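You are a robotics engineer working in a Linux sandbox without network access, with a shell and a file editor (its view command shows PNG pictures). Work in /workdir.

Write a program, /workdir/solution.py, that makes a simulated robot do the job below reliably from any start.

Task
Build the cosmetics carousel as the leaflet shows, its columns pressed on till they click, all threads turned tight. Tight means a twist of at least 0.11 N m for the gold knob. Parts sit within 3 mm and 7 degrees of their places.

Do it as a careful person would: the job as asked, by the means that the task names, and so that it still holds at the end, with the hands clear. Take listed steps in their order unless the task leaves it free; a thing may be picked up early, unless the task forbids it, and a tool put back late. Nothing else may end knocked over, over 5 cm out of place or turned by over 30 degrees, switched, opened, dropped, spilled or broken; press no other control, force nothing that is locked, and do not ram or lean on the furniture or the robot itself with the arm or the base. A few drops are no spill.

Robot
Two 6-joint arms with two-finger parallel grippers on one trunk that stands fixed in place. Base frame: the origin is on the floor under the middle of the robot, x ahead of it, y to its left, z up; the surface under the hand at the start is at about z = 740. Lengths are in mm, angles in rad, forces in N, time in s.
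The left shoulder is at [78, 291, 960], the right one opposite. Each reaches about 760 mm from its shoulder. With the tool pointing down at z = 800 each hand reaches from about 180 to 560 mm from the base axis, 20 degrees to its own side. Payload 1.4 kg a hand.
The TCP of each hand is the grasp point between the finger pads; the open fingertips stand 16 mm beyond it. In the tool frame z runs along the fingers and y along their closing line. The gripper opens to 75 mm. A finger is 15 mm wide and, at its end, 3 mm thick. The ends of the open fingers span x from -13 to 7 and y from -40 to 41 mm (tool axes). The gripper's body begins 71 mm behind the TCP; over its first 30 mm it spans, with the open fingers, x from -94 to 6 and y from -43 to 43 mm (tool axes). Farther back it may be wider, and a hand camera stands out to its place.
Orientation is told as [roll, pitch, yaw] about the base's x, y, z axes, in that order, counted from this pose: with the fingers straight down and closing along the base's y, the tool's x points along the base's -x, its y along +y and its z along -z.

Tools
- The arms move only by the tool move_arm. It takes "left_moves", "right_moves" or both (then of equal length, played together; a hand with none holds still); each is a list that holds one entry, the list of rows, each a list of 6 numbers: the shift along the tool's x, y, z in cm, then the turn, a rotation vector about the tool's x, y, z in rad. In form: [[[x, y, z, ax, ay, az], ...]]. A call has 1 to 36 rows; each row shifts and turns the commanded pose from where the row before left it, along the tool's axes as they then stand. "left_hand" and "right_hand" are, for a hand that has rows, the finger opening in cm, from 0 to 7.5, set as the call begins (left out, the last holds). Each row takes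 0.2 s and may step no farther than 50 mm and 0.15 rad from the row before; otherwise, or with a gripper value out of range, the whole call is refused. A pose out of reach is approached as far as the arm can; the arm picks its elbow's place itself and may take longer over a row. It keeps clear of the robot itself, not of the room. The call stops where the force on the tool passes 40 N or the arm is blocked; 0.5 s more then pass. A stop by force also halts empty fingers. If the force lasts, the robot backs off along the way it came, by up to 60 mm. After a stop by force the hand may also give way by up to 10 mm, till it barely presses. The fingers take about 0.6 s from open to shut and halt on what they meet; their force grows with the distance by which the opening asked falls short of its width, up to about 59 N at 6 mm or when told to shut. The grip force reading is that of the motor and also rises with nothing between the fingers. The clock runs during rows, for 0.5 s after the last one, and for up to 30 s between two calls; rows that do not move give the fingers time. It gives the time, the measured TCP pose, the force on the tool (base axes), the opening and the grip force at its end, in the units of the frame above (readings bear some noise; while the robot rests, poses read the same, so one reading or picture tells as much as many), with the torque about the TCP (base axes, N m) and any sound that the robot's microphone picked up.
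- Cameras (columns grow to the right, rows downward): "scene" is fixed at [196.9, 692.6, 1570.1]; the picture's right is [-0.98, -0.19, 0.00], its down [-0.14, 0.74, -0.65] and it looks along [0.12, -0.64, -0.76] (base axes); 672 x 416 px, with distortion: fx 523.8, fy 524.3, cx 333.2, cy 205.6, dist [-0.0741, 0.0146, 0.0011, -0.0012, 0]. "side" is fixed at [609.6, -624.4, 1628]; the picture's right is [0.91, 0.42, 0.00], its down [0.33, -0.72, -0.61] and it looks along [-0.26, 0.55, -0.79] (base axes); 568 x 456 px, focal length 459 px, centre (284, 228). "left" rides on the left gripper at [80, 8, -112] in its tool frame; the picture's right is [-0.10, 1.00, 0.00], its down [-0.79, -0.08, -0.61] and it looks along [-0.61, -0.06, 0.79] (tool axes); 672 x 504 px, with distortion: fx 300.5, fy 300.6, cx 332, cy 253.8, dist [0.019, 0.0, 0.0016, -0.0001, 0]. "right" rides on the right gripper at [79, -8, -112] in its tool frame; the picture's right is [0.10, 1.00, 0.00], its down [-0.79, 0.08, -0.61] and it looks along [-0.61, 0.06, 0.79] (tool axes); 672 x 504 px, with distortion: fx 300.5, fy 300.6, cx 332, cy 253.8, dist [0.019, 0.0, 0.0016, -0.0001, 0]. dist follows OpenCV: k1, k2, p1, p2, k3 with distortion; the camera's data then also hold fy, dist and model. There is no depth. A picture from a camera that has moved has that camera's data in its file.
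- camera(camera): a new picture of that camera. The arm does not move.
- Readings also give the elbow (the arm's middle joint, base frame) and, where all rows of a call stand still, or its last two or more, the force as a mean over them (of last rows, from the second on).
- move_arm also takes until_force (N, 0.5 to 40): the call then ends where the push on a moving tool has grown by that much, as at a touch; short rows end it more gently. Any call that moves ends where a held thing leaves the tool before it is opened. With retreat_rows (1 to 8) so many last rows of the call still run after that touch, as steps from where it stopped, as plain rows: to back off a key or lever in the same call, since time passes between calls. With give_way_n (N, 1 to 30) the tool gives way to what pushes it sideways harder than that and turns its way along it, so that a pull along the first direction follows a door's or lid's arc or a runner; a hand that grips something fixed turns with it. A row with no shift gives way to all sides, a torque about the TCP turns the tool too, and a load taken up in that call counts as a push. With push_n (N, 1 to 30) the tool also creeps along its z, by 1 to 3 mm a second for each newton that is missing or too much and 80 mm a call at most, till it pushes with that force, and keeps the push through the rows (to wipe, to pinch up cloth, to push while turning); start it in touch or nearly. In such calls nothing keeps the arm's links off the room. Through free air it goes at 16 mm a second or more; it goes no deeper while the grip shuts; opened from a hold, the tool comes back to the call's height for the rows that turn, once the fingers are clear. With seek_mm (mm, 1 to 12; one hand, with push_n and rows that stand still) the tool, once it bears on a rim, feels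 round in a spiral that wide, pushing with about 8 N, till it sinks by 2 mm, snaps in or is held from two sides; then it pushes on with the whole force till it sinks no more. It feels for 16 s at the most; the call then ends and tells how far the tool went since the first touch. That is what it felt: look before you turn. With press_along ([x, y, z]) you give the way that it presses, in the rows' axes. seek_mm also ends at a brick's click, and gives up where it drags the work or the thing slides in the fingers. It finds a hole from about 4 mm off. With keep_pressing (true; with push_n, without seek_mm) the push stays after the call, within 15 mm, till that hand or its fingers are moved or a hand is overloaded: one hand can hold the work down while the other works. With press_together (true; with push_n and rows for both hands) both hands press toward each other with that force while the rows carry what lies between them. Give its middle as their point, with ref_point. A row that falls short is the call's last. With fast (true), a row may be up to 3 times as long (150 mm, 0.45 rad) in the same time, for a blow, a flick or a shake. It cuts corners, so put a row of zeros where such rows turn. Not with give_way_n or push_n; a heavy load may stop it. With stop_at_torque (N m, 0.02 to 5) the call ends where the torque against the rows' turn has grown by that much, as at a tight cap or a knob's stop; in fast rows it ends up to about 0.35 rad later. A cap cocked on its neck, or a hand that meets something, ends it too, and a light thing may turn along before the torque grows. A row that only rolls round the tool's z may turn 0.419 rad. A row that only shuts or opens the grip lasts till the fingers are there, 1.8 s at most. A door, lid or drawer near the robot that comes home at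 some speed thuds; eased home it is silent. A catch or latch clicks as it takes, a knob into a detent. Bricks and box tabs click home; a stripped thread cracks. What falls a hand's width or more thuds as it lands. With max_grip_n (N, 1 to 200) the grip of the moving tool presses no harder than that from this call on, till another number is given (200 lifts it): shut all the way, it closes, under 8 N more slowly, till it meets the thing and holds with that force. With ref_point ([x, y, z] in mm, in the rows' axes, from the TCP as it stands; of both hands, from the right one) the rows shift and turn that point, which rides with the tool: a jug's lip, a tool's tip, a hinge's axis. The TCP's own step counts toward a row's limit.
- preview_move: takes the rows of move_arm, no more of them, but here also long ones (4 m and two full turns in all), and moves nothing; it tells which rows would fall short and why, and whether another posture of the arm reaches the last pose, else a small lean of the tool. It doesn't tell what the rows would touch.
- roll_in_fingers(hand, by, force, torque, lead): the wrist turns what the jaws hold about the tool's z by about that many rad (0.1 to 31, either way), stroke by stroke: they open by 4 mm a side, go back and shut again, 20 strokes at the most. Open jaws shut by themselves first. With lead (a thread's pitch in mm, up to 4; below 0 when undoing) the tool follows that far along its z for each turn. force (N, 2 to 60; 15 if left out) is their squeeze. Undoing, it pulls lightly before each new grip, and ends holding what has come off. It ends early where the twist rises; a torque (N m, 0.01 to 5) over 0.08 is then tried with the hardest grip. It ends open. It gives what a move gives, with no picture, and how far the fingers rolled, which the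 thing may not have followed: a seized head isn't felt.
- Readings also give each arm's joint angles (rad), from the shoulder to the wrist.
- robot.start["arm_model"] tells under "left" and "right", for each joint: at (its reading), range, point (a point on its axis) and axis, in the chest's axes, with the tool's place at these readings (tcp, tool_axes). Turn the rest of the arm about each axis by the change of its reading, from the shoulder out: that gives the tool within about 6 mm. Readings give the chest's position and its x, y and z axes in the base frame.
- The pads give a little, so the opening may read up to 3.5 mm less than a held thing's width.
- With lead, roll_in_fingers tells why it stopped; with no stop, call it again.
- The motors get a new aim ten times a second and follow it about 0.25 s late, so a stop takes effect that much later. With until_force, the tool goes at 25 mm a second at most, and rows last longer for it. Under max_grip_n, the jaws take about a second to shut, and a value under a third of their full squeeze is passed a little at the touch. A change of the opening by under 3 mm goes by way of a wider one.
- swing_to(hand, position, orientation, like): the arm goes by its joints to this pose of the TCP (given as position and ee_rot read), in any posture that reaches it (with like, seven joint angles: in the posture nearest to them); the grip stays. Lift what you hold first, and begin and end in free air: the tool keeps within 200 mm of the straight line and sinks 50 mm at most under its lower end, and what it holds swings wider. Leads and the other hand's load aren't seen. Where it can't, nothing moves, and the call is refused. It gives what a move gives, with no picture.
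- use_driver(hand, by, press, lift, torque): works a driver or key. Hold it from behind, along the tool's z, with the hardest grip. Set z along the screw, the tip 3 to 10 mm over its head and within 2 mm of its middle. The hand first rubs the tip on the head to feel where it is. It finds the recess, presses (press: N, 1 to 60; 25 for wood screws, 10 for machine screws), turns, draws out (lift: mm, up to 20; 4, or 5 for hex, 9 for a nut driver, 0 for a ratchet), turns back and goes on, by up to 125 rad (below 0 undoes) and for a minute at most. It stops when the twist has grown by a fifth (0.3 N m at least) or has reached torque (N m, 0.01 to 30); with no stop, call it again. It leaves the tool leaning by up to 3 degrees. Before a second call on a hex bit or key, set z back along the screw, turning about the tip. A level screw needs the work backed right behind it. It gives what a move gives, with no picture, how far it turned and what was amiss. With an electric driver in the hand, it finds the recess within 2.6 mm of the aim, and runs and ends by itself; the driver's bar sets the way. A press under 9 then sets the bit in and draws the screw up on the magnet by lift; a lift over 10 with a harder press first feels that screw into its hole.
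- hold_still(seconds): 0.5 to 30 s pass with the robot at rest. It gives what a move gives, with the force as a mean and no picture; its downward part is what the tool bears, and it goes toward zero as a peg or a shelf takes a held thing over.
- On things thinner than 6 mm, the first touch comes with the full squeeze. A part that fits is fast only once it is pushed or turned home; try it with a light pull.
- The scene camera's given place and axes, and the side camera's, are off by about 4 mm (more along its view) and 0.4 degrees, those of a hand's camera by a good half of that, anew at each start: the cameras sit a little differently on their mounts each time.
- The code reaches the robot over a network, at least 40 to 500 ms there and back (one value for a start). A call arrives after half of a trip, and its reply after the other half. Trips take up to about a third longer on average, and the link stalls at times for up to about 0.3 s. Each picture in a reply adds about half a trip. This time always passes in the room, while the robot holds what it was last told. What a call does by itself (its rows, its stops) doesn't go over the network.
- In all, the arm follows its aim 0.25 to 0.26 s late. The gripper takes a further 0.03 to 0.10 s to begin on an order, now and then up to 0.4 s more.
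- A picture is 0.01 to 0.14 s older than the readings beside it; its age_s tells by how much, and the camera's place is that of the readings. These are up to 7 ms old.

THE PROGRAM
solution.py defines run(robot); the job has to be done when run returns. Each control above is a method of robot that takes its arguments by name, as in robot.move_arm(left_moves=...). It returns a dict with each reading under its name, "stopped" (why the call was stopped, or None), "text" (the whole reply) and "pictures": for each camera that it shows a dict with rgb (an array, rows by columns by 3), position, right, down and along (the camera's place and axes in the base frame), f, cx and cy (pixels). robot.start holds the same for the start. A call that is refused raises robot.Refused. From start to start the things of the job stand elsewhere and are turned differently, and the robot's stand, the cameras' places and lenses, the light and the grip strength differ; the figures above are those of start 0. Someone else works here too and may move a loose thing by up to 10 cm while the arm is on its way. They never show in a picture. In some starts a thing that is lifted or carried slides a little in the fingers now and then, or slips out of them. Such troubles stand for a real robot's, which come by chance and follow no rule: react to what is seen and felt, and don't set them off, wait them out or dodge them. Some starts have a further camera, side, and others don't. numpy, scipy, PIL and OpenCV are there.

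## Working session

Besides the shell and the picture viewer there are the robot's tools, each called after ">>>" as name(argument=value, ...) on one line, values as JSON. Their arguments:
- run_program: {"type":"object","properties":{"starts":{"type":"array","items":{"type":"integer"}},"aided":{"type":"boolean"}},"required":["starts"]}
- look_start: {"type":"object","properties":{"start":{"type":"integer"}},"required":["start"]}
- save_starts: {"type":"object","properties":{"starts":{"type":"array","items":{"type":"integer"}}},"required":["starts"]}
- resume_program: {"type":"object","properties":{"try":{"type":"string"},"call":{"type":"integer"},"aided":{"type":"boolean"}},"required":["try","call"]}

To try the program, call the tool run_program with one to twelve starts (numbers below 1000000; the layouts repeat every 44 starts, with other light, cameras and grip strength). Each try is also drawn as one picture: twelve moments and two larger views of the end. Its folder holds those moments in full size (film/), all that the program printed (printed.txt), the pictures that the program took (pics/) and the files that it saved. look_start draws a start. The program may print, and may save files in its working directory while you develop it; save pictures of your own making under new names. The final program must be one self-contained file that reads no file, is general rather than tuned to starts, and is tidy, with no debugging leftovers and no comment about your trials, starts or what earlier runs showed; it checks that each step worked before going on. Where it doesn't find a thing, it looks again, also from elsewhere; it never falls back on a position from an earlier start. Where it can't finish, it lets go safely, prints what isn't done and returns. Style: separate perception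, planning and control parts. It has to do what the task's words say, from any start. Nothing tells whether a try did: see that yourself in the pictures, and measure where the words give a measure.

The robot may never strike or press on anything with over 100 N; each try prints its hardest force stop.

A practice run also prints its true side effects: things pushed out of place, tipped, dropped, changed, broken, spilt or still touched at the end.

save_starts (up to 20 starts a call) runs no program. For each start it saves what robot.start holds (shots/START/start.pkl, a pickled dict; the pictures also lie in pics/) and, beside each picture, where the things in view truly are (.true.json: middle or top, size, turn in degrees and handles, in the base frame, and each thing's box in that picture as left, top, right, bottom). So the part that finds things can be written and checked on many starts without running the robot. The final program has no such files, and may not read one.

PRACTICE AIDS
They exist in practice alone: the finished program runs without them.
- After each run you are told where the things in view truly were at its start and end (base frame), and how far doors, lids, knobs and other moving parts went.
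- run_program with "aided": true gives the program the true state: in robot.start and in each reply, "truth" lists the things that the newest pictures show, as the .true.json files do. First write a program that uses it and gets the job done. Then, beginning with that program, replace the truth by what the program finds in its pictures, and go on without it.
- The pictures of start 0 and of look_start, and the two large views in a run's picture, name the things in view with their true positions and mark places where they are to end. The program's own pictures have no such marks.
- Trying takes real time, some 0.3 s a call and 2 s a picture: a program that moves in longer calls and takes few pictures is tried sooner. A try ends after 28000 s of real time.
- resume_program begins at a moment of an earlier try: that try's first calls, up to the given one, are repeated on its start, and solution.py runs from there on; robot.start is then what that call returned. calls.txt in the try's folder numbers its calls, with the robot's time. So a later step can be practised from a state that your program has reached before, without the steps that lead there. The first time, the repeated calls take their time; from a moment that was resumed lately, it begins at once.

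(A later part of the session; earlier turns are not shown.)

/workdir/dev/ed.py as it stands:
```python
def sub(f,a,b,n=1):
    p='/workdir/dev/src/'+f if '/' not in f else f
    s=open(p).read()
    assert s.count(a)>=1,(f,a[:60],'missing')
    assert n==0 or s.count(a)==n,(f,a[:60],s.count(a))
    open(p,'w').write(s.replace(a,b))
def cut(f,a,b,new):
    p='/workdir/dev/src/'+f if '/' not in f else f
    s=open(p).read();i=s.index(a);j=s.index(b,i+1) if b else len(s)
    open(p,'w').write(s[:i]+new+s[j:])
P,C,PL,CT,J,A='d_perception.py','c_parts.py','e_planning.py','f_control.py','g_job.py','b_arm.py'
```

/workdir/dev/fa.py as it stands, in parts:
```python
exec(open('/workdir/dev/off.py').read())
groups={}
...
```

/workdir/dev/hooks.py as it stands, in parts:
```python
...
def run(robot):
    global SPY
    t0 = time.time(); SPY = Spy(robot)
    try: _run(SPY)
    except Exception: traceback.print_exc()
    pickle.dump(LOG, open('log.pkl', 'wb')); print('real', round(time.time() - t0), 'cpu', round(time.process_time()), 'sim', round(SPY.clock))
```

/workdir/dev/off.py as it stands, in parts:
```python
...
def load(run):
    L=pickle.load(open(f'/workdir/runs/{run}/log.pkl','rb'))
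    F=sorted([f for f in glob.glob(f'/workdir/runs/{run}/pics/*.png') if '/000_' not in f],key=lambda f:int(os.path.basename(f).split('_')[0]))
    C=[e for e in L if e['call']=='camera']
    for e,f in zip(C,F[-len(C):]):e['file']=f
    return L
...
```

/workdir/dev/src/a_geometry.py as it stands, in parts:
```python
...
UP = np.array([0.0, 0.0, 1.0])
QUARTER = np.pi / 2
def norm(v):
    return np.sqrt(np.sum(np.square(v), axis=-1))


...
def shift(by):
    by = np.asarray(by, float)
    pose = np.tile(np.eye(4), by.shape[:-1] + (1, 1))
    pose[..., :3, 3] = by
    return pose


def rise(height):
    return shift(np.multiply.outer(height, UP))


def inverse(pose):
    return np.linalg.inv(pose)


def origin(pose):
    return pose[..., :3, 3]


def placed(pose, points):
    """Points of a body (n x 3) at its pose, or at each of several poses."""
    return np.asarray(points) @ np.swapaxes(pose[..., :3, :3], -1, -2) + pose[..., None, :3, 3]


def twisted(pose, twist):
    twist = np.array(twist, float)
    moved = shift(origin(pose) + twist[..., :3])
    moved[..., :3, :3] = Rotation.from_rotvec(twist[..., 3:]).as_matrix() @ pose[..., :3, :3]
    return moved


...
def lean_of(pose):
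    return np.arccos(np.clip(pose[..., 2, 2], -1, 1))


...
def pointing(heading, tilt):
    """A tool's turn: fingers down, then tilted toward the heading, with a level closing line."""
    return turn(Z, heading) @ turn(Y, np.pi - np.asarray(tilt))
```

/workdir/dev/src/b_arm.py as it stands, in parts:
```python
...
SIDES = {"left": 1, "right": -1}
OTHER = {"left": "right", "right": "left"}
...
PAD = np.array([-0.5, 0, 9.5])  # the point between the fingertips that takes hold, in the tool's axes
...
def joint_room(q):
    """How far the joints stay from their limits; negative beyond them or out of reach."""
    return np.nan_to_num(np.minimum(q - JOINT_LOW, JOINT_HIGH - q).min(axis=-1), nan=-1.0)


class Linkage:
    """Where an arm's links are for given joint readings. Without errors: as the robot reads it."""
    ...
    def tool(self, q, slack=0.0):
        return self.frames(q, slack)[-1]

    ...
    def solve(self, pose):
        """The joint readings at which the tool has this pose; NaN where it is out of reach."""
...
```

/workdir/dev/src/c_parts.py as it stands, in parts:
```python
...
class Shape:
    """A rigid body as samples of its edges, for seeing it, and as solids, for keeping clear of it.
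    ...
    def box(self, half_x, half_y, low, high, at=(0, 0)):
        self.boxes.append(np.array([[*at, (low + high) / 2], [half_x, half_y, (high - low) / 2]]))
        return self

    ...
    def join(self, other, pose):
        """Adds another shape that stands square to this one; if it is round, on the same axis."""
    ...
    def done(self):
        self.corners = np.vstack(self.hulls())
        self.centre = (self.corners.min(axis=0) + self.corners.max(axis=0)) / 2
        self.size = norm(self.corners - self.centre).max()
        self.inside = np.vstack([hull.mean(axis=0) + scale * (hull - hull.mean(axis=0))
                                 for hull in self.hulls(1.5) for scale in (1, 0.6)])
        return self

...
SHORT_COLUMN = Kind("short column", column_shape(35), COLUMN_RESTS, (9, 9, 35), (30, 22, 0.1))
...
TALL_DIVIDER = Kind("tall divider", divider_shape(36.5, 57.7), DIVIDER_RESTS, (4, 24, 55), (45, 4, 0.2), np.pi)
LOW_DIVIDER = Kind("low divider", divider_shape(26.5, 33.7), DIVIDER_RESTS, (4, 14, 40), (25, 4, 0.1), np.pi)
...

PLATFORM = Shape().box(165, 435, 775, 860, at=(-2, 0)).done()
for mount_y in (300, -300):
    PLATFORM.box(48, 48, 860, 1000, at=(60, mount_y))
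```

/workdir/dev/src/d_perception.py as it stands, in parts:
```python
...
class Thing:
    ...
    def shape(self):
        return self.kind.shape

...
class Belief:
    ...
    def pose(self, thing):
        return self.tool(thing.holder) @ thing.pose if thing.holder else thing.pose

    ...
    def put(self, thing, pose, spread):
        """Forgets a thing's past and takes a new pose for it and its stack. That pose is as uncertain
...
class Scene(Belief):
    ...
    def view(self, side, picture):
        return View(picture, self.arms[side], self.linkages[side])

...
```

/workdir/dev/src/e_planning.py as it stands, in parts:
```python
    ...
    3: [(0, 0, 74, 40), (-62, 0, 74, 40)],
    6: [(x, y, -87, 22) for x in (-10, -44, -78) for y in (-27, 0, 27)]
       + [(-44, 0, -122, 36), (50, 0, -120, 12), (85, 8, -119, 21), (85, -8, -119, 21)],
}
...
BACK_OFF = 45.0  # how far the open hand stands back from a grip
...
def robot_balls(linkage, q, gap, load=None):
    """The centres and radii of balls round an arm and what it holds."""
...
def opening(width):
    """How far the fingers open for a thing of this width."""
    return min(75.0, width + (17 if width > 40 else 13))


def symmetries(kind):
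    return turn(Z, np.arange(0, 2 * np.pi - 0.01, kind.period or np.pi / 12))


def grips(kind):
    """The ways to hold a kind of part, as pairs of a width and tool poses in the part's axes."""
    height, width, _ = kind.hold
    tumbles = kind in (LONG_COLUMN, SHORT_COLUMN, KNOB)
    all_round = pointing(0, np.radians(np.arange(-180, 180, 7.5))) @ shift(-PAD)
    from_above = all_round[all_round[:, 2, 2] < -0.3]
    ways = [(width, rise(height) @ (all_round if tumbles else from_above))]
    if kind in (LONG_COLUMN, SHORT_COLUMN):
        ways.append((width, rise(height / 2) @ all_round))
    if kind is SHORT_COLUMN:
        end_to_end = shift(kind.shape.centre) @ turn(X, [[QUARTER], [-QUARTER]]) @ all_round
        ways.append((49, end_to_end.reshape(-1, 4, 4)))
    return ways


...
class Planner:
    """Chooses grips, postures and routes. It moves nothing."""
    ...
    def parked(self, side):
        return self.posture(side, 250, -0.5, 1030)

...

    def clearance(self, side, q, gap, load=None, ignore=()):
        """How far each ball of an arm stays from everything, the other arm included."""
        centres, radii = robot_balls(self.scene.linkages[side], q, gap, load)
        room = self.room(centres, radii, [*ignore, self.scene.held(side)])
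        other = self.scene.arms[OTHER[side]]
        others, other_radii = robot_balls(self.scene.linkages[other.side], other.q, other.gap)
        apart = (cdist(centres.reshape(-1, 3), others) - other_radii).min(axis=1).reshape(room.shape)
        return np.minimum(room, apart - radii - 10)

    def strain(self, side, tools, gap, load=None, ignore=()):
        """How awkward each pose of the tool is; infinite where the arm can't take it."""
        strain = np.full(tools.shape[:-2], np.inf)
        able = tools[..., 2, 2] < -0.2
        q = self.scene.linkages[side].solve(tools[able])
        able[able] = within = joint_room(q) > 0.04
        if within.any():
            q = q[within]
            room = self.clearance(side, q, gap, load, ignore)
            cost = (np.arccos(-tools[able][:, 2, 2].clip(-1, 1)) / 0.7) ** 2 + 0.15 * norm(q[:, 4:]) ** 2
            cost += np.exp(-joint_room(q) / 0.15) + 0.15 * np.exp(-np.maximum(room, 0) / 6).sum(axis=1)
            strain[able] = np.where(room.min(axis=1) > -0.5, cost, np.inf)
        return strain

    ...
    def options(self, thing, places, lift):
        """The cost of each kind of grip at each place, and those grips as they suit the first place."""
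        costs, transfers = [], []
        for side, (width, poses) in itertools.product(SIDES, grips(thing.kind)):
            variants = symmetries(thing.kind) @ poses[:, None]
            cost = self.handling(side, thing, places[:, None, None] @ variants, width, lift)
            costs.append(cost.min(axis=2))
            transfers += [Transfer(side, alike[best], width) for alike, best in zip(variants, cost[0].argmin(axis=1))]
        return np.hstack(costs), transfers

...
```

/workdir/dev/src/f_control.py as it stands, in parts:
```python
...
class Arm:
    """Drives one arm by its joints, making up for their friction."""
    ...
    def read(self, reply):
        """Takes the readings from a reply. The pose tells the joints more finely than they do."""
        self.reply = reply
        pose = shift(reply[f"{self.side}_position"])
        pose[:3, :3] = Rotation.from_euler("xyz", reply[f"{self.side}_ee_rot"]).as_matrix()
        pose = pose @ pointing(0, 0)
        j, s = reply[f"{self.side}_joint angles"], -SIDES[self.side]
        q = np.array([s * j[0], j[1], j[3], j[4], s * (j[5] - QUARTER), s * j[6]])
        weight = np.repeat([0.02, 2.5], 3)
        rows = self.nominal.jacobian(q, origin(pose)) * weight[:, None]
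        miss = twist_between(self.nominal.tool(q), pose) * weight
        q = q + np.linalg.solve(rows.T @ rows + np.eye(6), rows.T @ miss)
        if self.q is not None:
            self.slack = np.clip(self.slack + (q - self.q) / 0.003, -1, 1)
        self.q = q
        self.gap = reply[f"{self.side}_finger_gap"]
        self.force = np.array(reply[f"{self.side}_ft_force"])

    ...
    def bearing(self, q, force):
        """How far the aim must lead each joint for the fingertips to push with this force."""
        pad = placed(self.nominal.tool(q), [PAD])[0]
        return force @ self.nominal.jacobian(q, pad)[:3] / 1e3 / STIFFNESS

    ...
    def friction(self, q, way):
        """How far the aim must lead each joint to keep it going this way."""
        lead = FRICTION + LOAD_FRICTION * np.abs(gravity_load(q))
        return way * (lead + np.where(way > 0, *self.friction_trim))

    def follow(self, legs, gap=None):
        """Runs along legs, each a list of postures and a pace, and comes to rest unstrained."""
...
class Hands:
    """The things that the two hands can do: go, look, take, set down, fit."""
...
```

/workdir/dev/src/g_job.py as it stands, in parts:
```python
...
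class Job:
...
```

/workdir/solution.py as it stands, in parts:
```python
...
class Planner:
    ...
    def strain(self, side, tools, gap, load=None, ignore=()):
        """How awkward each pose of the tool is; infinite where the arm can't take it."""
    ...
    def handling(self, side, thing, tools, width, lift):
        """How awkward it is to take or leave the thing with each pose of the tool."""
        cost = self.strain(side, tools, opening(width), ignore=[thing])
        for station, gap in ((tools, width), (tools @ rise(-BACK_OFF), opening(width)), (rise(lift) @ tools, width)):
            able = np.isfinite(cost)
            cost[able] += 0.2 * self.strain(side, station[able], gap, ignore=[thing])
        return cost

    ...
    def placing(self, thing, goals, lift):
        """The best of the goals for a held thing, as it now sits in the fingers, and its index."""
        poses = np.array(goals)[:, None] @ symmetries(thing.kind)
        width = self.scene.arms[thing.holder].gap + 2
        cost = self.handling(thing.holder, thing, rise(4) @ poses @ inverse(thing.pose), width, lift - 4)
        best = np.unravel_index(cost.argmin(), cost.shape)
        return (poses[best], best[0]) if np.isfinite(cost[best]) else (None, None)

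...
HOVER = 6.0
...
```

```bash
            pulse = before + lead + PULSE_GAIN * left * np.abs(way)
            self.play([pulse, pulse, before + left * np.abs(way)])
            short = np.clip((goal - self.q) * way, -0.004, 0.004) + 0.002 * ((self.q - before) * way < 0.0005)
            self.pulse_trim = np.clip(self.pulse_trim + 0.6 * short * [way > 0, way < 0], -0.01, 0.012)

    def press(self, q, force):
        """Builds up a force from the posture q and keeps it on."""
        aim = q + self.bearing(q, force)
        self.play([*np.linspace(self.aim, aim, 5)[1:], aim])

    def relax(self):
        self.play(np.linspace(self.aim, self.q, 4)[1:])

    def grip(self, gap, force=200):
        """Opens or shuts the fingers with the arm at rest."""
        self.read(self.robot.move_arm(**{f"{self.side}_moves": [[[0] * 6]], f"{self.side}_hand": gap / 10},
                                      max_grip_n=force))

    def picture(self):''')
sub(CT,'\n\nclass Trouble','PULSE_GAIN = np.array([0.8, 0.8, 0.8, 1.25, 1.25, 1.25])\n\n\nclass Trouble')
s=open('/workdir/dev/src/'+CT).read().rstrip()+'''


class Hands:
    """The things that the two hands can do: go, look, take, set down, fit."""

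    def __init__(self, robot):
        self.arms = {side: Arm(robot, side) for side in SIDES}
        self.scene = Scene(self.arms, robot.start["pictures"])
        self.planner = Planner(self.scene)
        self.views = {}
        for side in SIDES:
            self.scene.find_fingers(side, robot.start["pictures"][side])

    def go(self, side, q, gap=None, then=()):
        """Takes an arm to a posture by a free route, and on along further legs."""
        arm = self.arms[side]
        reachable = q is not None and joint_room(q) > 0.02
        route = self.planner.route(side, q, max(arm.gap, gap or 0)) if reachable else None
        if route is None:
            raise Trouble(f"the {side} arm finds no free way")
        pace = 0.55 if self.scene.held(side) else 0.8
        arm.follow([([stop], pace) for stop in route] + list(then), gap)

    def park(self, side):
        q = self.planner.parked(side)
        if np.abs(q - self.arms[side].q).max() > 0.1:
            self.go(side, q)

    def slide(self, side, by, pace=0.3):
        arm = self.arms[side]
        arm.follow([(self.planner.straight(side, arm.q, by), pace)])

    def look(self, side):
        self.views[side] = view = self.scene.view(side, self.arms[side].picture())
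        self.scene.observe(view)
        return view

    def survey(self):
        """Looks over the table with both hands; learns the arms' errors and where everything is."""
        scene, planner, views = self.scene, self.planner, []

        def picture_from(side, q, gap):
            self.arms[side].follow([([q], 0.8)], gap)
            picture = self.arms[side].picture()
            scene.find_fingers(side, picture)
            self.views[side] = scene.view(side, picture)
            views.append(self.views[side])

        for side in SIDES:
            picture_from(side, planner.posture(side, 280, -0.25, 1000, 0, -0.08), 75)
        for side in SIDES:
            picture_from(side, planner.posture(side, 330, 0.85, 990, -0.5, 0), 75)
            picture_from(side, planner.posture(side, 250, 0.5, 980, 0.3, -0.2), 0)
            picture_from(side, planner.posture(side, 300, 0.0, 990, -0.3, 0.1), 0)
        scene.mat = find_mat(views)
        if scene.mat is None:
            raise Trouble("the mat with the parts is not in sight")
        for side, sense in SIDES.items():
            for x, y, heading in ((70, 250, -0.3), (90, 40, -0.4), (-50, 120, 0.5)):
                spot = placed(scene.mat[1], [[x, sense * y, MAT_TOP]])[0]
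                picture_from(side, planner.overlook(side, spot, -sense * heading), 0)
            self.arms[side].follow([([planner.parked(side)], 0.8)])
        views.sort(key=lambda view: view.side)
        scene.calibrate(views)
        loose = [thing for thing in scene.things if not thing.base]
        scene.search([thing for thing in loose if thing.shape.size > 50], views)
        scene.mat = find_mat(views)
        scene.search([thing for thing in loose if thing.lost], views)

    def take(self, thing, transfer):
        """Picks a thing up and measures how it sits in the fingers."""
        side, scene = transfer.side, self.scene
        arm = self.arms[side]
        self.park(OTHER[side])
        for _ in range(2):
            ready = thing.pose @ transfer.grip @ rise(-BACK_OFF)
            self.go(side, scene.linkages[side].solve(ready), opening(transfer.width))
            self.look(side)
            if not thing.seen:
                thing.misses += 2
                raise Trouble(f"the {thing.kind.name} is not where it was")
            goal = thing.pose @ transfer.grip
            if norm(origin(goal @ rise(-BACK_OFF)) - origin(ready)) < 8:
                break
        q = scene.linkages[side].solve(goal)
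        if joint_room(q) < 0.02:
            raise Trouble(f"the {thing.kind.name} is out of reach")
        arm.follow([(self.planner.straight(side, q, -0.7 * BACK_OFF * goal[:3, 2])[::-1], 0.22)])
        arm.nudge(self.planner.last_turns(side, shift(PAD), goal @ shift(PAD), 30), 0.004)
        lying = inverse(scene.tool(side)) @ thing.pose
        arm.grip(0)
        support = thing.base or thing
        scene.loosen(scene.stack(support), [1.5, 1.5, 0.2, 0.003, 0.003, 0.02])
        if not -4.5 < arm.gap - transfer.width < 2:
            self.let_go(side, transfer.width)
            raise Trouble(f"the fingers did not close on the {thing.kind.name}")
        pinched = inverse(transfer.grip)
        slip = lever(origin(pinched), PAD) @ twist_between(pinched, lying) * [1, 0, 1, 0, 1, 0]
        thing.holder, thing.base, arm.load = side, None, thing.kind.hold[2]
        scene.put(thing, twisted(pinched, lever(PAD, origin(pinched)) @ slip), [0.8, 0.5, 0.7, 0.012, 0.03, 0.012])
        self.slide(side, 35 * UP, 0.2)
        self.look(side)
        self.check_held(thing)

    def check_held(self, thing):
        """Raises Trouble if the newest picture and readings say that the thing has left the fingers."""
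        arm = self.arms[thing.holder]
        if not thing.seen and (thing.lost or arm.gap < 0.5 * thing.kind.hold[1]):
            thing.pose, thing.holder, arm.load = None, None, 0.0
            raise Trouble(f"the {thing.kind.name} slipped out of the fingers")

    def let_go(self, side, width=None):
        """Opens the fingers, backs away and looks at what was left."""
        arm, thing, tool = self.arms[side], self.scene.held(side), self.scene.tool(side)
        if thing:
            pose, thing.holder, arm.load = self.scene.pose(thing), None, 0.0
            if thing.base:
                pose = thing.base.pose @ thing.seat
            self.scene.put(thing, pose, [1, 1, 1.5, 0.03, 0.03, 0.04])
        arm.grip(opening(max(arm.gap + 2, width or 0)))
        self.slide(side, -BACK_OFF * tool[:3, 2])
        self.look(side)

    def set_down(self, thing, pose):
        """Sets a held thing down on the mat."""
        side = thing.holder
        pose = self.planner.placing(thing, [pose], 20)[0]
        if pose is None:
            raise Trouble(f"the {thing.kind.name} can't be set down there")
        q = self.scene.linkages[side].solve(pose @ inverse(thing.pose))
        line = self.planner.straight(side, q, 25 * UP)[::-1]
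        self.go(side, line[0], then=[(line, 0.15)])
        self.arms[side].press(q, -3 * UP)
        self.arms[side].relax()
        self.let_go(side)

    def home(self, thing, base, seat):
        """Where a held thing belongs, turned as it is held as far as its symmetry allows."""
        period = thing.kind.period if base.kind.period else 0
        return turned_like(base.pose @ seat, self.scene.pose(thing), period)

    def hover(self, thing, entry):
        """Brings a held thing to just over its entry, so that lowering the shoulder alone takes it there."""
        side = thing.holder
        linkage = self.scene.linkages[side]
        q = linkage.solve(entry @ inverse(thing.pose))
        if joint_room(q) < 0.02:
            raise Trouble(f"the place of the {thing.kind.name} is out of reach")
        q[1] += HOVER / linkage.jacobian(q, origin(entry))[2, 1]
        line = self.planner.straight(side, q, 22 * UP)[::-1]
        self.go(side, line[0], then=[(line, 0.15)])

    def line_up(self, thing, joint, seat, offset):
        """Looks and corrects till the hovering thing is in line with its seat; gives the shoulder's
        turn that then brings it to the entry."""
        side = thing.holder
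        arm = self.arms[side]
        for attempt in range(6):
            self.look(side)
            self.check_held(thing)
            if joint.base.lost:
                raise Trouble(f"the {joint.base.kind.name} is not where it was")
            entry = self.home(thing, joint.base, seat) @ shift([*offset, joint.depth])
            change = self.planner.last_turns(side, thing.pose, entry, joint.girth)
            miss = np.abs(change[3:]).max()
            if miss > 0.035 or change[1] < 0:
                self.slide(side, 12 * UP)
                self.hover(thing, entry)
                continue
            arm.nudge(change * [0, 0, 0, 1, 1, 1], joint.play / np.array([1, 1, 1, 500, 600, 200]))
            if miss < 0.006 * joint.play or attempt >= 3:
                return change[1]
        raise Trouble(f"the {thing.kind.name} can't be lined up")

    def short_of(self, thing, joint, seat):
        """How far a held thing is above its seat."""
        return (inverse(joint.base.pose @ seat) @ self.scene.pose(thing))[2, 3]

    def insert(self, thing, joint, seat, offset):
        """Lowers a hovering thing into its seat; tells whether it went in."""
        side = thing.holder
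        arm, axis = self.arms[side], joint.base.pose[:3, 2]
        lower = self.line_up(thing, joint, seat, offset)
        sink = -self.scene.linkages[side].jacobian(arm.q, origin(self.scene.pose(thing)))[2, 1]
        entered = arm.q + [0, lower + 3 / sink, 0, 0, 0, 0]
        arm.follow([([entered], 0.06)])
        line = self.planner.straight(side, arm.q, -axis * (self.short_of(thing, joint, seat) + 1))
        arm.follow([(line, 0.08)])
        self.scene.loosen([thing], [0.3, 0.1, 0.3, 0.003, 0.02, 0.003])
        return self.short_of(thing, joint, seat) < joint.depth - 5.5

    def fit(self, thing, joint, seats):
        """Puts a held thing into one of the seats and keeps hold of it; gives that seat."""
        side, scene = thing.holder, self.scene
        pose, index = self.planner.placing(thing, joint.base.pose @ seats, joint.depth + HOVER + 3)
        if pose is None:
            raise Trouble(f"the {thing.kind.name} can't be put in with this grip")
        seat = seats[index]
        if thing.shape.size > 50:
            tool = pose @ rise(joint.depth + 30) @ inverse(thing.pose)
            below = joint.base if joint.base.shape.size > 50 else joint.base.base
            q = self.planner.viewpoint(self.views[side], placed(below.pose, below.shape.corners),
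                                       shift(-origin(tool))[None] @ tool, scene.linkages[side].solve(tool))
            if q is not None:
                self.go(side, q)
                self.look(side)
                pose = turned_like(joint.base.pose @ seat, pose, joint.base.kind.period)
        self.hover(thing, pose @ rise(joint.depth))
        for offset in joint.play * np.array(SEARCH_PATTERN):
            entered = self.insert(thing, joint, seat, offset)
            self.touched(joint.base)
            if entered:
                return inverse(joint.base.pose) @ self.home(thing, joint.base, seat)
            self.slide(side, (joint.depth + 15 - self.short_of(thing, joint, seat)) * UP, 0.15)
            self.hover(thing, self.home(thing, joint.base, seat) @ rise(joint.depth))
        raise Trouble(f"the {thing.kind.name} does not go in")

    def touched(self, thing):
        """Allows that a thing, and each one that it sits on, gave way a little."""
        while thing:
            spin = 0.05 if thing.kind is LARGE_TRAY else 0.003
            self.scene.loosen(self.scene.stack(thing), [0.4, 0.4, 0.1, 0.002, 0.002, spin])
            thing = thing.base

    def push_home(self, thing, joint, seat):
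        """Presses an inserted thing down and lets go of it."""
        side = thing.holder
        arm, axis = self.arms[side], joint.base.pose[:3, 2]
        for force in joint.forces:
            left = np.clip(self.short_of(thing, joint, seat), 0, 5)
            arm.press(self.planner.straight(side, arm.q, -left * axis)[-1], -force * axis)
        arm.relax()
        self.touched(joint.base)
        thing.base, thing.seat = joint.base, seat
        self.let_go(side)


'''
open('/workdir/dev/src/'+CT,'w').write(s)
sub(CT,'\n\nclass Trouble','HOVER = 6.0\nSEARCH_PATTERN = [(0, 0), (0, 0), (0, 1), (0, -1), (1, 0), (-1, 0)]\n\n\nclass Trouble')
sub(PL,'    def room(self','''    def overlook(self, side, spot, heading):
        """A posture well above everything from which the hand's camera has a spot of the table before it."""
        linkage = self.scene.arms[side].nominal
        for tilt in np.arange(0.1, 1.2, 0.1):
            turned = pointing(self.azimuth(side, spot) + heading, tilt)
            q = linkage.solve(shift(spot) @ turned @ shift([30, 0, -190 / np.cos(tilt) - 30 * np.tan(tilt)]))
            if joint_room(q) > 0.1:
                return q
        return self.parked(side)

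    def room(self''')
EOF
python3 /tmp/e.py
cat > src/g_job.py <<'EOF'
# ======================================================================================
# The job
# ======================================================================================

@dataclass
class Joint:
    """One step of the leaflet: parts of one kind go onto a base."""
    kind: Kind
    base: Thing
    seats: np.ndarray  # where they belong, in the base's axes
    depth: float  # how far they slide in
    play: float  # how far off they may be and still go in
    girth: float  # how far from their axis that play is measured; 0 if they are round there
    forces: tuple  # presses that seat them


def groove_seats(radius):
    return turn(Z, np.arange(4) * QUARTER) @ shift([radius, 0, 3])


LEAFLET = [
    (RING, rise([12]), 24, 2.0, 0, (3,)),
    (LARGE_TRAY, rise([20]), 16, 1.5, 0, (6, 14, 22)),
    (TALL_DIVIDER, groove_seats(49.6), 11.7, 0.6, 30, (6, 14)),
    (LONG_COLUMN, rise([19]), 14, 1.0, 20, (8, 14, 20, 28)),
    (MEDIUM_TRAY, rise([65]), 14, 1.0, 20, (8, 14, 20, 28)),
    (LOW_DIVIDER, groove_seats(39.6), 11.7, 0.6, 25, (6, 10)),
    (SHORT_COLUMN, rise([19]), 14, 1.0, 20, (8, 14, 20, 28)),
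    (SMALL_TRAY, rise([35]), 14, 1.0, 20, (8, 14, 20, 28)),
    (SHORT_COLUMN, rise([19]), 14, 1.0, 20, (8, 14, 20, 28)),
    (PLATE, rise([35]), 14, 1.0, 20, (8, 14, 20, 28)),
]


class Job:
    def __init__(self, robot):
        self.hands = Hands(robot)
        self.scene, self.planner = self.hands.scene, self.hands.planner
        self.foot = self.scene.add(FOOT)
        for kind in (LARGE_TRAY, MEDIUM_TRAY, PLATE):
            self.scene.add(kind)
        for rack_kind, kind in ((TALL_RACK, TALL_DIVIDER), (LOW_RACK, LOW_DIVIDER)):
            rack = self.scene.add(rack_kind)
            for y in (-51, -17, 17, 51):
                self.scene.add(kind, rack, shift([0, y, 3.6]))
        for kind in (SMALL_TRAY, RING, LONG_COLUMN, SHORT_COLUMN, SHORT_COLUMN, KNOB):
            self.scene.add(kind)

    def top(self):
        """The uppermost of the built parts that carry others."""
        return [thing for thing in self.scene.stack(self.foot)
                if thing.kind not in (RING, TALL_DIVIDER, LOW_DIVIDER)][-1]

    def mount(self, joint):
        """Puts one more part of the joint's kind in its place."""
        built = self.scene.stack(self.foot)
        taken = [origin(thing.seat) for thing in built if thing.base is joint.base and thing.kind is joint.kind]
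        seats = np.array([seat for seat in joint.seats if all(norm(origin(seat) - at) > 10 for at in taken)])
        thing = [thing for thing in self.scene.things if thing.kind is joint.kind and thing not in built][0]
        transfer = self.planner.transfer(thing, joint.base.pose @ seats, joint.depth + 15)
        if transfer is None:
            raise Trouble(f"no hand can bring the {thing.kind.name} to its place")
        self.hands.take(thing, transfer)
        seat = self.hands.fit(thing, joint, seats)
        self.hands.push_home(thing, joint, seat)


def run(robot):
    job = Job(robot)
    job.hands.survey()
    for kind, seats, *fit in LEAFLET:
        joint = Joint(kind, job.top(), seats, *fit)
        for _ in seats:
            job.mount(joint)
EOF
python3 - <<'EOF'
s=open('/workdir/dev/hooks.py').read()
i=s.index('_run = run')
s=s[:i]+'''
def _ab(t): return ''.join(w[0] for w in t.kind.name.split()) + str((t.state.start - 84) // 6)
def _say(*a): _OUT.write(f'{SPY.n} {SPY.clock:.0f}s ' + ' '.join(str(x) for x in a) + '\\n'); _OUT.flush()
_OUT = open('trace.txt', 'w')
_wrap(Scene, 'track', lambda s, o, v, t, *a, **k: setattr(t, '_fit', (o.support, o.shown, o.spread)))
def _state(sc):
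    return dict(things=[(t.pose, t.holder, t.base and sc.things.index(t.base), t.seat, t.seen, t.misses) for t in sc.things], err={k: (l.mount, l.errors) for k, l in sc.linkages.items()},
                mat=sc.mat and (sc.mat[0].boxes[0], sc.mat[1]), arms={k: {n: getattr(a, n) for n in ('q', 'aim', 'slack', 'gap', 'load', 'friction_trim', 'pulse_trim')} for k, a in sc.arms.items()})
def _looked(s, o, side):
    LOG[-1].update(state=_state(s.scene), cov=s.scene.covariance.astype(np.float32))
    _say('  look', side[0], ' '.join(f"{_ab(t)}{'*' if t.holder else ''}{'' if t.seen else '!'}:{t._fit[0]*100:.0f}/{t._fit[1]*100:.0f}" for t in s.scene.things if t.pose is not None and (t.holder or t.misses or t is JOB.top())))
_wrap(Hands, 'look', _looked)
_KNOWN = ('left_', 'right_', 'clock', 'stopped', 'text', 'pictures', 'truth', 'chest', 'arm_model')
def _read(s, o, r):
    x = {k: v for k, v in r.items() if not k.startswith(_KNOWN)}
    if x or r.get('stopped'): _say('  REPLY', x, r.get('stopped'))
_wrap(Arm, 'read', _read)
_wrap(Planner, 'last_turns', lambda s, o, *a: _say('  turns', (o[[1, 3, 4, 5]] * 1e3).round(1)))
_wrap(Hands, 'short_of', lambda s, o, t, *a: _say('  short', round(o, 1), s.arms[t.holder].force))
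_wrap(Arm, 'press', lambda s, o, q, f: _say('  press', round(norm(f)), s.force))
_wrap(Arm, 'grip', lambda s, o, *a, **k: _say('  grip', a, s.gap))
_wrap(Planner, 'transfer', lambda s, o, t, *a: _say('TRANSFER', _ab(t), origin(t.pose), o and (o.side, o.width, 'tilt', round(np.degrees(np.pi - lean_of(t.pose @ o.grip))), o.stopover is not None)))
def _ck(tag):
    pickle.dump(dict(_state(JOB.scene), cov=JOB.scene.covariance), open(f'ck{SPY.n}.pkl', 'wb')); _say('CHECKPOINT', tag)
def _pushed(s, o, t, joint, seat):
    _say('SEATED', _ab(t), t.seen, twist_between(np.eye(4), inverse(joint.base.pose @ seat) @ t.pose) * [1, 1, 1, 57, 57, 57]); _ck(_ab(t))
_wrap(Hands, 'push_home', _pushed)
_wrap(Hands, 'survey', lambda s, o: _ck('survey lost: ' + ' '.join(_ab(t) for t in s.scene.things if t.lost)))
_wrap(Job, '__init__', lambda s, o, r: globals().update(JOB=s))
'''+s[i:]
open('/workdir/dev/hooks.py','w').write(s)
EOF
cat src/*.py hooks.py > ../solution.py; python3 -m pyflakes ../solution.py 2>&1 | head
```

```text
python3.13: No module named pyflakes
```

```bash
cd /workdir/dev; mkdir -p sur; cp /tmp/011_*.sur sur/; cat > mock.py <<'EOF'
exec(open('/workdir/dev/off.py').read())
import traceback
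class Fake:
    class Refused(Exception):pass
    def __init__(s,st):
        s.start=st;a={k:Arm(s,k) for k in SIDES};s.q={k:a[k].q for k in a};s.T={k:a[k].nominal.tool(a[k].q) for k in a};s.gap={k:75 for k in a};s.t=0;s.n=0;s.width=0;s.np=0
    def out(s):
        o=dict(stopped=None,clock=s.t)
        for k,q in s.q.items():
            T=Linkage(k).tool(q);g=-SIDES[k];o[k+'_position']=origin(T);o[k+'_ee_rot']=Rotation.from_matrix((T@inverse(pointing(0,0)))[:3,:3]).as_euler('xyz')
            o[k+'_joint angles']=[g*q[0],q[1],0,q[2],q[3],g*q[4]+QUARTER,g*q[5]];o[k+'_finger_gap']=s.gap[k];o[k+'_ft_force']=[0,0,0];o[k+'_wrist_torque']=[0,0,0]
        return o
    def move_arm(s,**kw):
        s.n+=1
        for k in SIDES:
            if k+'_hand' in kw:s.gap[k]=kw[k+'_hand']*10 or s.width
            for r in kw.get(k+'_moves',[[]])[0]:
                assert norm(np.array(r[:3]))<=5 and norm(np.array(r[3:]))<=.15,r
                s.T[k]=s.T[k]@twisted(np.eye(4),np.array(r)*np.repeat([10,1],3));a=Linkage(k).solve(s.T[k]);s.t+=.2
                if joint_room(a)<0:print('   aim beyond limits',k,a);continue
                arm=JOB.hands.arms[k];a=a-arm.bearing(a,arm.load*UP);f=arm.friction(a,np.ones(6))
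                if not s.frozen:s.q[k]=np.clip(s.q[k],a-f,a+f)
        s.t+=.8;return s.out()
    frozen=False
def look(s,side):
    R.np+=1;s.views[side]=s.views.get(side) or s.scene.view(side,R.start['pictures'][side])
    for t in s.scene.things:t.seen=True
    return s.views[side]
Hands.look=look
def survey(s):
    sc=s.scene;sc.mat=MAT
    for t,p in zip([t for t in sc.things if not t.base],POSES):
        if p is not None:sc.put(t,p,np.ones(6)*.01)
    for k in SIDES:s.arms[k].follow([([s.planner.parked(k)],.8)])
Hands.survey=survey
_t=Hands.take
def take(s,t,tr):
    R.width=tr.width-1;OUT.append(''.join(w[0] for w in t.kind.name.split())+tr.side[0].upper()+'%.0f'%np.degrees(np.pi-lean_of(t.pose@tr.grip))+('>' if tr.stopover is not None else ''));_t(s,t,tr)
Hands.take=take
_p=Arm.press
def press(s,*a):R.frozen=True;_p(s,*a)
Arm.press=press
_r=Arm.relax
def relax(s):_r(s);R.frozen=False
Arm.relax=relax
_j=Job.__init__
def ji(s,r):_j(s,r);globals()['JOB']=s
Job.__init__=ji
MC={0:(379,-15),10:(422,-204),13:(462,-128),16:(424,-120),20:(457,-205),21:(424,-26),26:(519,22),3:(362,-77),37:(495,-24),38:(510,-30),39:(522,-101),5:(470,-22)}
for s in map(int,sys.argv[1:]):
    R=Fake(pickle.load(open(f'/workdir/shots/{s}/start.pkl','rb')));POSES=pickle.load(open(f'/workdir/dev/sur/011_start{s}.sur','rb'))['poses'];MAT=(Shape().box(180,360,0,748).done(),shift([*MC[s],0]));OUT=[];t0=time.time()
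    try:run(R)
    except Trouble as e:OUT.append(str(e))
    except Exception:traceback.print_exc()
    print(s,round(time.time()-t0),'cpu',round(R.t),'s',R.n,R.np,' '.join(OUT))
EOF
OMP_NUM_THREADS=1 python3 mock.py 0 3 26 2>&1 | tail -30
```

```text
0 3 cpu 399 s 148 44 grR0 ltR53 tdR0 tdR0 tdR8 tdR8 lcR5 mtR7 ldR0 ldR0 no hand can bring the low divider to its place
3 3 cpu 402 s 152 43 grR1 ltR37 tdR0 tdR0 tdR0 tdR0 lcR0 mtR7 ldR0 ldR0 no hand can bring the low divider to its place
26 0 cpu 41 s 13 4 grR37 no hand can bring the large tray to its place
```

```bash
cd /workdir/dev; cat > why.py <<'EOF'
def why(pl,thing,goals,lift):
    sc=pl.scene
    for name,places in(('pick',thing.pose[None]),('place',np.array(goals))):
        for side in SIDES:
            w,poses=grips(thing.kind)[0];T=places[:,None,None]@(symmetries(thing.kind)@poses[:,None]);o=[]
            for c in range(len(poses)):
                t=T[:,c].reshape(-1,4,4);ok=t[:,2,2]<-.2;ch='.'
                for k,(st,gap) in enumerate(((t,opening(w)),(t,w),(t@rise(-BACK_OFF),opening(w)),(rise(lift)@t,w))):
                    q=sc.linkages[side].solve(st);ok=ok&(joint_room(q)>.04)
                    if not ok.any():ch='.-bl'[k];break
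                    r=pl.clearance(side,np.nan_to_num(q),gap,None,[thing]);m=np.where(ok,r.min(1),-99);ok=ok&(m>-.5)
                    if not ok.any():ch='[%s%d]'%('OCBL'[k],r[m.argmax()].argmin());break
                else:ch='+'
                o.append(ch)
            print('  ',name,side[0],origin(places[0]).round(),''.join(o))
_tr=Planner.transfer
def tr(s,*a):
    o=_tr(s,*a)
    if o is None:why(s,*a)
    return o
Planner.transfer=tr
EOF
sed -i "s#^MC=#exec(open('/workdir/dev/why.py').read())\nMC=#" mock.py; OMP_NUM_THREADS=1 python3 mock.py 0 3 26 2>&1 | tail -30
```

```text
   pick l [ 249. -100.  752.] [O9][O9][O20][O20][O19][O17][O17][O17][O17][O17][O7][O6][O22][O22][O22][O23][O21][O21][O20]
   pick r [ 249. -100.  752.] [O10][O9][O20][O9][O10][O10][O16][O19][O19][O19][O19][O22][O22][O22][O22][O23][O21][O21][O20]
   place l [379.  21. 855.] ..+[O23][O23][O23]..[O9][O9][O7][O20][O10][O10][O10][O18][O18]++
   place r [379.  21. 855.] .........b+++++++++
0 3 cpu 399 s 148 44 grR0 ltR53 tdR0 tdR0 tdR8 tdR8 lcR5 mtR7 ldR0 ldR0 no hand can bring the low divider to its place
   pick l [ 228. -158.  752.] [O9][O10][O20][O20][O19][O17][O17][O17][O17][O8][O19][O22][O22][O22][O22][O23][O21][O11][O11]
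   pick r [ 228. -158.  752.] [O9][O10][O9][O9][O10][O10][O16][O19][O19][O19][O19][O22][O22][O22][O22]....
   place l [322. -64. 855.] .........[O9][O9][O7][O10][O19][O19][O19][O19][O23][O23]
   place r [322. -64. 855.] [O10]++++++++++++++++++
3 3 cpu 402 s 152 43 grR1 ltR37 tdR0 tdR0 tdR0 tdR0 lcR0 mtR7 ldR0 ldR0 no hand can bring the low divider to its place
   pick l [600. 234. 748.] ...........l++++++[O23]
   pick r [600. 234. 748.] ...................
   place l [515.  19. 768.] ...[O22][O22][O22][O22]....[O20][O18][O17][O17][O17][O17][O17][O17]
   place r [515.  19. 768.] ..++++++....+++++++
26 0 cpu 41 s 13 4 grR37 no hand can bring the large tray to its place
```

```bash
cd /workdir/dev; cat > /tmp/e.py <<'EOF'
exec(open('/workdir/dev/ed.py').read())
sub(PL,'''    6: [(x, y, -87, 22) for x in (-10, -44, -78) for y in (-27, 0, 27)]
''','''    6: [(x, y, -86, 17) for x in (-9, -32, -56, -79) for y in (-28, 0, 28)]
       + [(-87, y, -78, 9) for y in (-36, -14, 14, 36)] + [(-1, y, -78, 9) for y in (-36, 36)]
''')
sub(PL,'''    if kind is SHORT_COLUMN:
''','''    if kind in DIVIDERS:
        ways.append((width, shift([kind.shape.corners[:, 0].min() + 14, 0, height + 2]) @ from_above))
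    if kind is SHORT_COLUMN:
''')
sub(C,'\nPLATFORM =','DIVIDERS = (TALL_DIVIDER, LOW_DIVIDER)\n\nPLATFORM =')
sub(PL,'''    def clearance(self, side, q, gap, load=None, ignore=()):
        """How far each ball of an arm stays from everything, the other arm included."""''','''    def clearance(self, side, q, gap, load=None, ignore=(), other_q=None):
        """How far each ball of an arm stays from everything, the other arm included."""''')
sub(PL,'robot_balls(self.scene.linkages[other.side], other.q, other.gap)','robot_balls(other.nominal, other.q if other_q is None else other_q, other.gap)')
sub(PL,'room = self.clearance(side, q, gap, load, ignore)\n','room = self.clearance(side, q, gap, load, ignore, self.parked(OTHER[side]))\n')
sub(PL,'''            costs.append(cost.min(axis=2))
''','''            off_axis = norm(placed(poses, [PAD])[:, 0, :2])
            costs.append(cost.min(axis=2) + off_axis / 40)
''')
sub(J,'''        thing = [thing for thing in self.scene.things if thing.kind is joint.kind and thing not in built][0]
''','''        thing = min((thing for thing in self.scene.things if thing.kind is joint.kind and thing not in built),
                    key=lambda thing: norm(origin(thing.pose) - origin(self.foot.pose)))
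''')
sub('/workdir/dev/why.py','gap,None,[thing])','gap,None,[thing],pl.parked(OTHER[side]))')
EOF
python3 /tmp/e.py; OMP_NUM_THREADS=1 python3 mock.py 0 3 26 2>&1 | tail -30
cat > /tmp/lay.py <<'EOF'
import json,numpy as np,glob
for s in range(44):
    T={}
    for f in glob.glob(f'/workdir/shots/{s}/pics/*.true.json'):
        d=json.load(open(f));d=d if isinstance(d,list) else d.get('things') or list(d.values())[-1]
        for t in d:T[t['name'],tuple(t['centre'])]=t
    f=[np.array(k[1]) for k in T if 'foot' in k[0]][0];R={'long':15,'shor':15,'larg':90,'medi':70,'smal':52,'brus':52,'glid':29}
    lo=min([np.array(k[1])-f for k in T if 'low div' in k[0]],key=np.linalg.norm);ta=min([np.array(k[1])-f for k in T if 'tall div' in k[0]],key=np.linalg.norm)
    near=[(k[0][:4],int(np.linalg.norm((k[1]-f)[:2])-R[k[0][:4]])) for k in T if k[0][:4] in R and np.linalg.norm((k[1]-f)[:2])-R[k[0][:4]]<97]
    print(s,*f[:2].astype(int),'lo',*lo[:2].astype(int),'ta',*ta[:2].astype(int),*[f'{a}{b}' for a,b in near],end=' | ' if s%3<2 else '\n')
EOF
python3 /tmp/lay.py
```

```text
0 4 cpu 600 s 211 62 grR0 ltL0 tdL0 tdL0 tdL8 tdL8 lcR5 mtR7 ldR7 ldR7 ldR7 ldR7 scR8 stL15 scL15 the short column can't be put in with this grip
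   pick l [458. -65. 748.] ..................[O34][O34][O34][O34][O34][O34][O34].[O11][O64][O64][O51][O51][O51][O51][O29][O32].............
   pick r [458. -65. 748.] ..............[O26][O29][O29][O13][O29][O29][O29][O29][O50][O51][O32][O27][O11][O13][O47][O13][O12][O16][O16][O31][O31].............
   place l [358. -80. 871.] ..............++++++++++bb+++++++++.............
   place r [358. -80. 871.] ..............[B10]++++++++++++++++++++.............
3 6 cpu 496 s 180 50 grR1 ltL8 tdR0 tdR0 tdL0 tdR0 lcR0 mtR7 ldR7 ldR7 ldR0 ldR0 no hand can bring the short column to its place
   pick l [692.  19. 748.] ...............................[B31][B31][O31][O32].............
   pick r [692.  19. 748.] ................................................
   place l [515.  19. 787.] ..................++++....b++++++++.............
   place r [515.  19. 787.] .................++++++....++++++++.............
26 3 cpu 243 s 87 27 grR37 ltL23 tdL8 tdL8 tdL30 tdL30 no hand can bring the long column to its place
0 373 -19 lo -129 -48 ta -132 60 | 1 415 4 lo -129 -46 ta -131 62 | 2 481 -104 lo -129 -46 ta -130 62 long90 shor96
3 365 -80 lo -130 -44 ta -130 64 shor85 | 4 473 -184 lo -128 -50 ta -133 58 | 5 473 31 lo -140 -100 ta -138 8
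6 462 -101 lo -131 -43 ta -130 65 | 7 373 -39 lo -130 -43 ta -129 65 | 8 469 -199 lo -128 -49 ta -133 58 long82
9 370 -157 lo -131 -41 ta -129 67 | 10 414 -200 lo -130 -45 ta -130 63 | 11 467 -139 lo -129 -46 ta -131 62 glid96
12 465 -180 lo -130 -44 ta -130 64 | 13 465 -130 lo -130 -44 ta -130 64 | 14 365 -130 lo -130 -44 ta -130 64
15 460 -33 lo -130 -44 ta -130 64 | 16 423 -119 lo -138 -54 ta -142 54 | 17 565 -30 lo -130 -44 ta -130 64
18 415 -30 lo -130 -44 ta -130 64 shor93 | 19 410 -58 lo -160 -9 ta -164 99 long87 | 20 458 -200 lo -130 -45 ta -131 63
21 495 -19 lo -210 -55 ta -210 53 | 22 575 -153 lo -130 -45 ta -130 63 | 23 430 -142 lo -129 -46 ta -132 62 long95
24 520 17 lo -130 -45 ta -130 63 | 25 350 -38 lo -130 -44 ta -130 64 | 26 515 20 lo -130 -44 ta -130 64
27 457 16 lo -130 -43 ta -130 65 | 28 419 24 lo -134 -98 ta -134 10 | 29 522 -76 lo -127 -51 ta -133 57 long96
30 389 -137 lo -154 -37 ta -154 71 | 31 505 -88 lo -130 -44 ta -130 64 glid93 | 32 515 -31 lo -129 -46 ta -131 62 glid95
33 415 -80 lo -130 -44 ta -130 64 | 34 365 12 lo -131 -43 ta -130 65 long91 shor87 | 35 425 -190 lo -140 16 ta -140 124
36 465 -180 lo -130 -44 ta -130 64 | 37 471 -27 lo -130 -44 ta -130 64 | 38 583 -15 lo -198 -59 ta -198 49
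39 517 -104 lo -128 -47 ta -131 61 | 40 428 -50 lo -130 -45 ta -131 63 | 41 515 -30 lo -130 -44 ta -130 64
42 445 -171 lo -160 -16 ta -161 92 | 43 414 -178 lo -130 -44 ta -129 64 | 
```

```bash
cd /workdir/dev; cat > /tmp/e.py <<'EOF'
exec(open('/workdir/dev/ed.py').read())
sub(PL,'''        cost = self.handling(thing.holder, thing, rise(4) @ poses @ inverse(thing.pose), width, lift - 4)
''','''        tools = poses @ inverse(thing.pose)
        cost = np.minimum(self.handling(thing.holder, thing, rise(3) @ tools, width, lift - 3),
                          self.strain(thing.holder, rise(lift) @ tools, width) + 30)
''')
sub(CT,'joint.base.pose @ seats, joint.depth + HOVER + 3)','joint.base.pose @ seats, joint.depth + HOVER)')
EOF
python3 /tmp/e.py; OMP_NUM_THREADS=1 python3 mock.py 0 2>&1 | tail -30; cat src/*.py hooks.py > ../solution.py
```

```text
0 5 cpu 679 s 239 69 grR0 ltL0 tdL0 tdL0 tdL8 tdL8 lcR5 mtR7 ldR7 ldR7 ldR7 ldR7 scR8 stL15 scL15 bpR23
```

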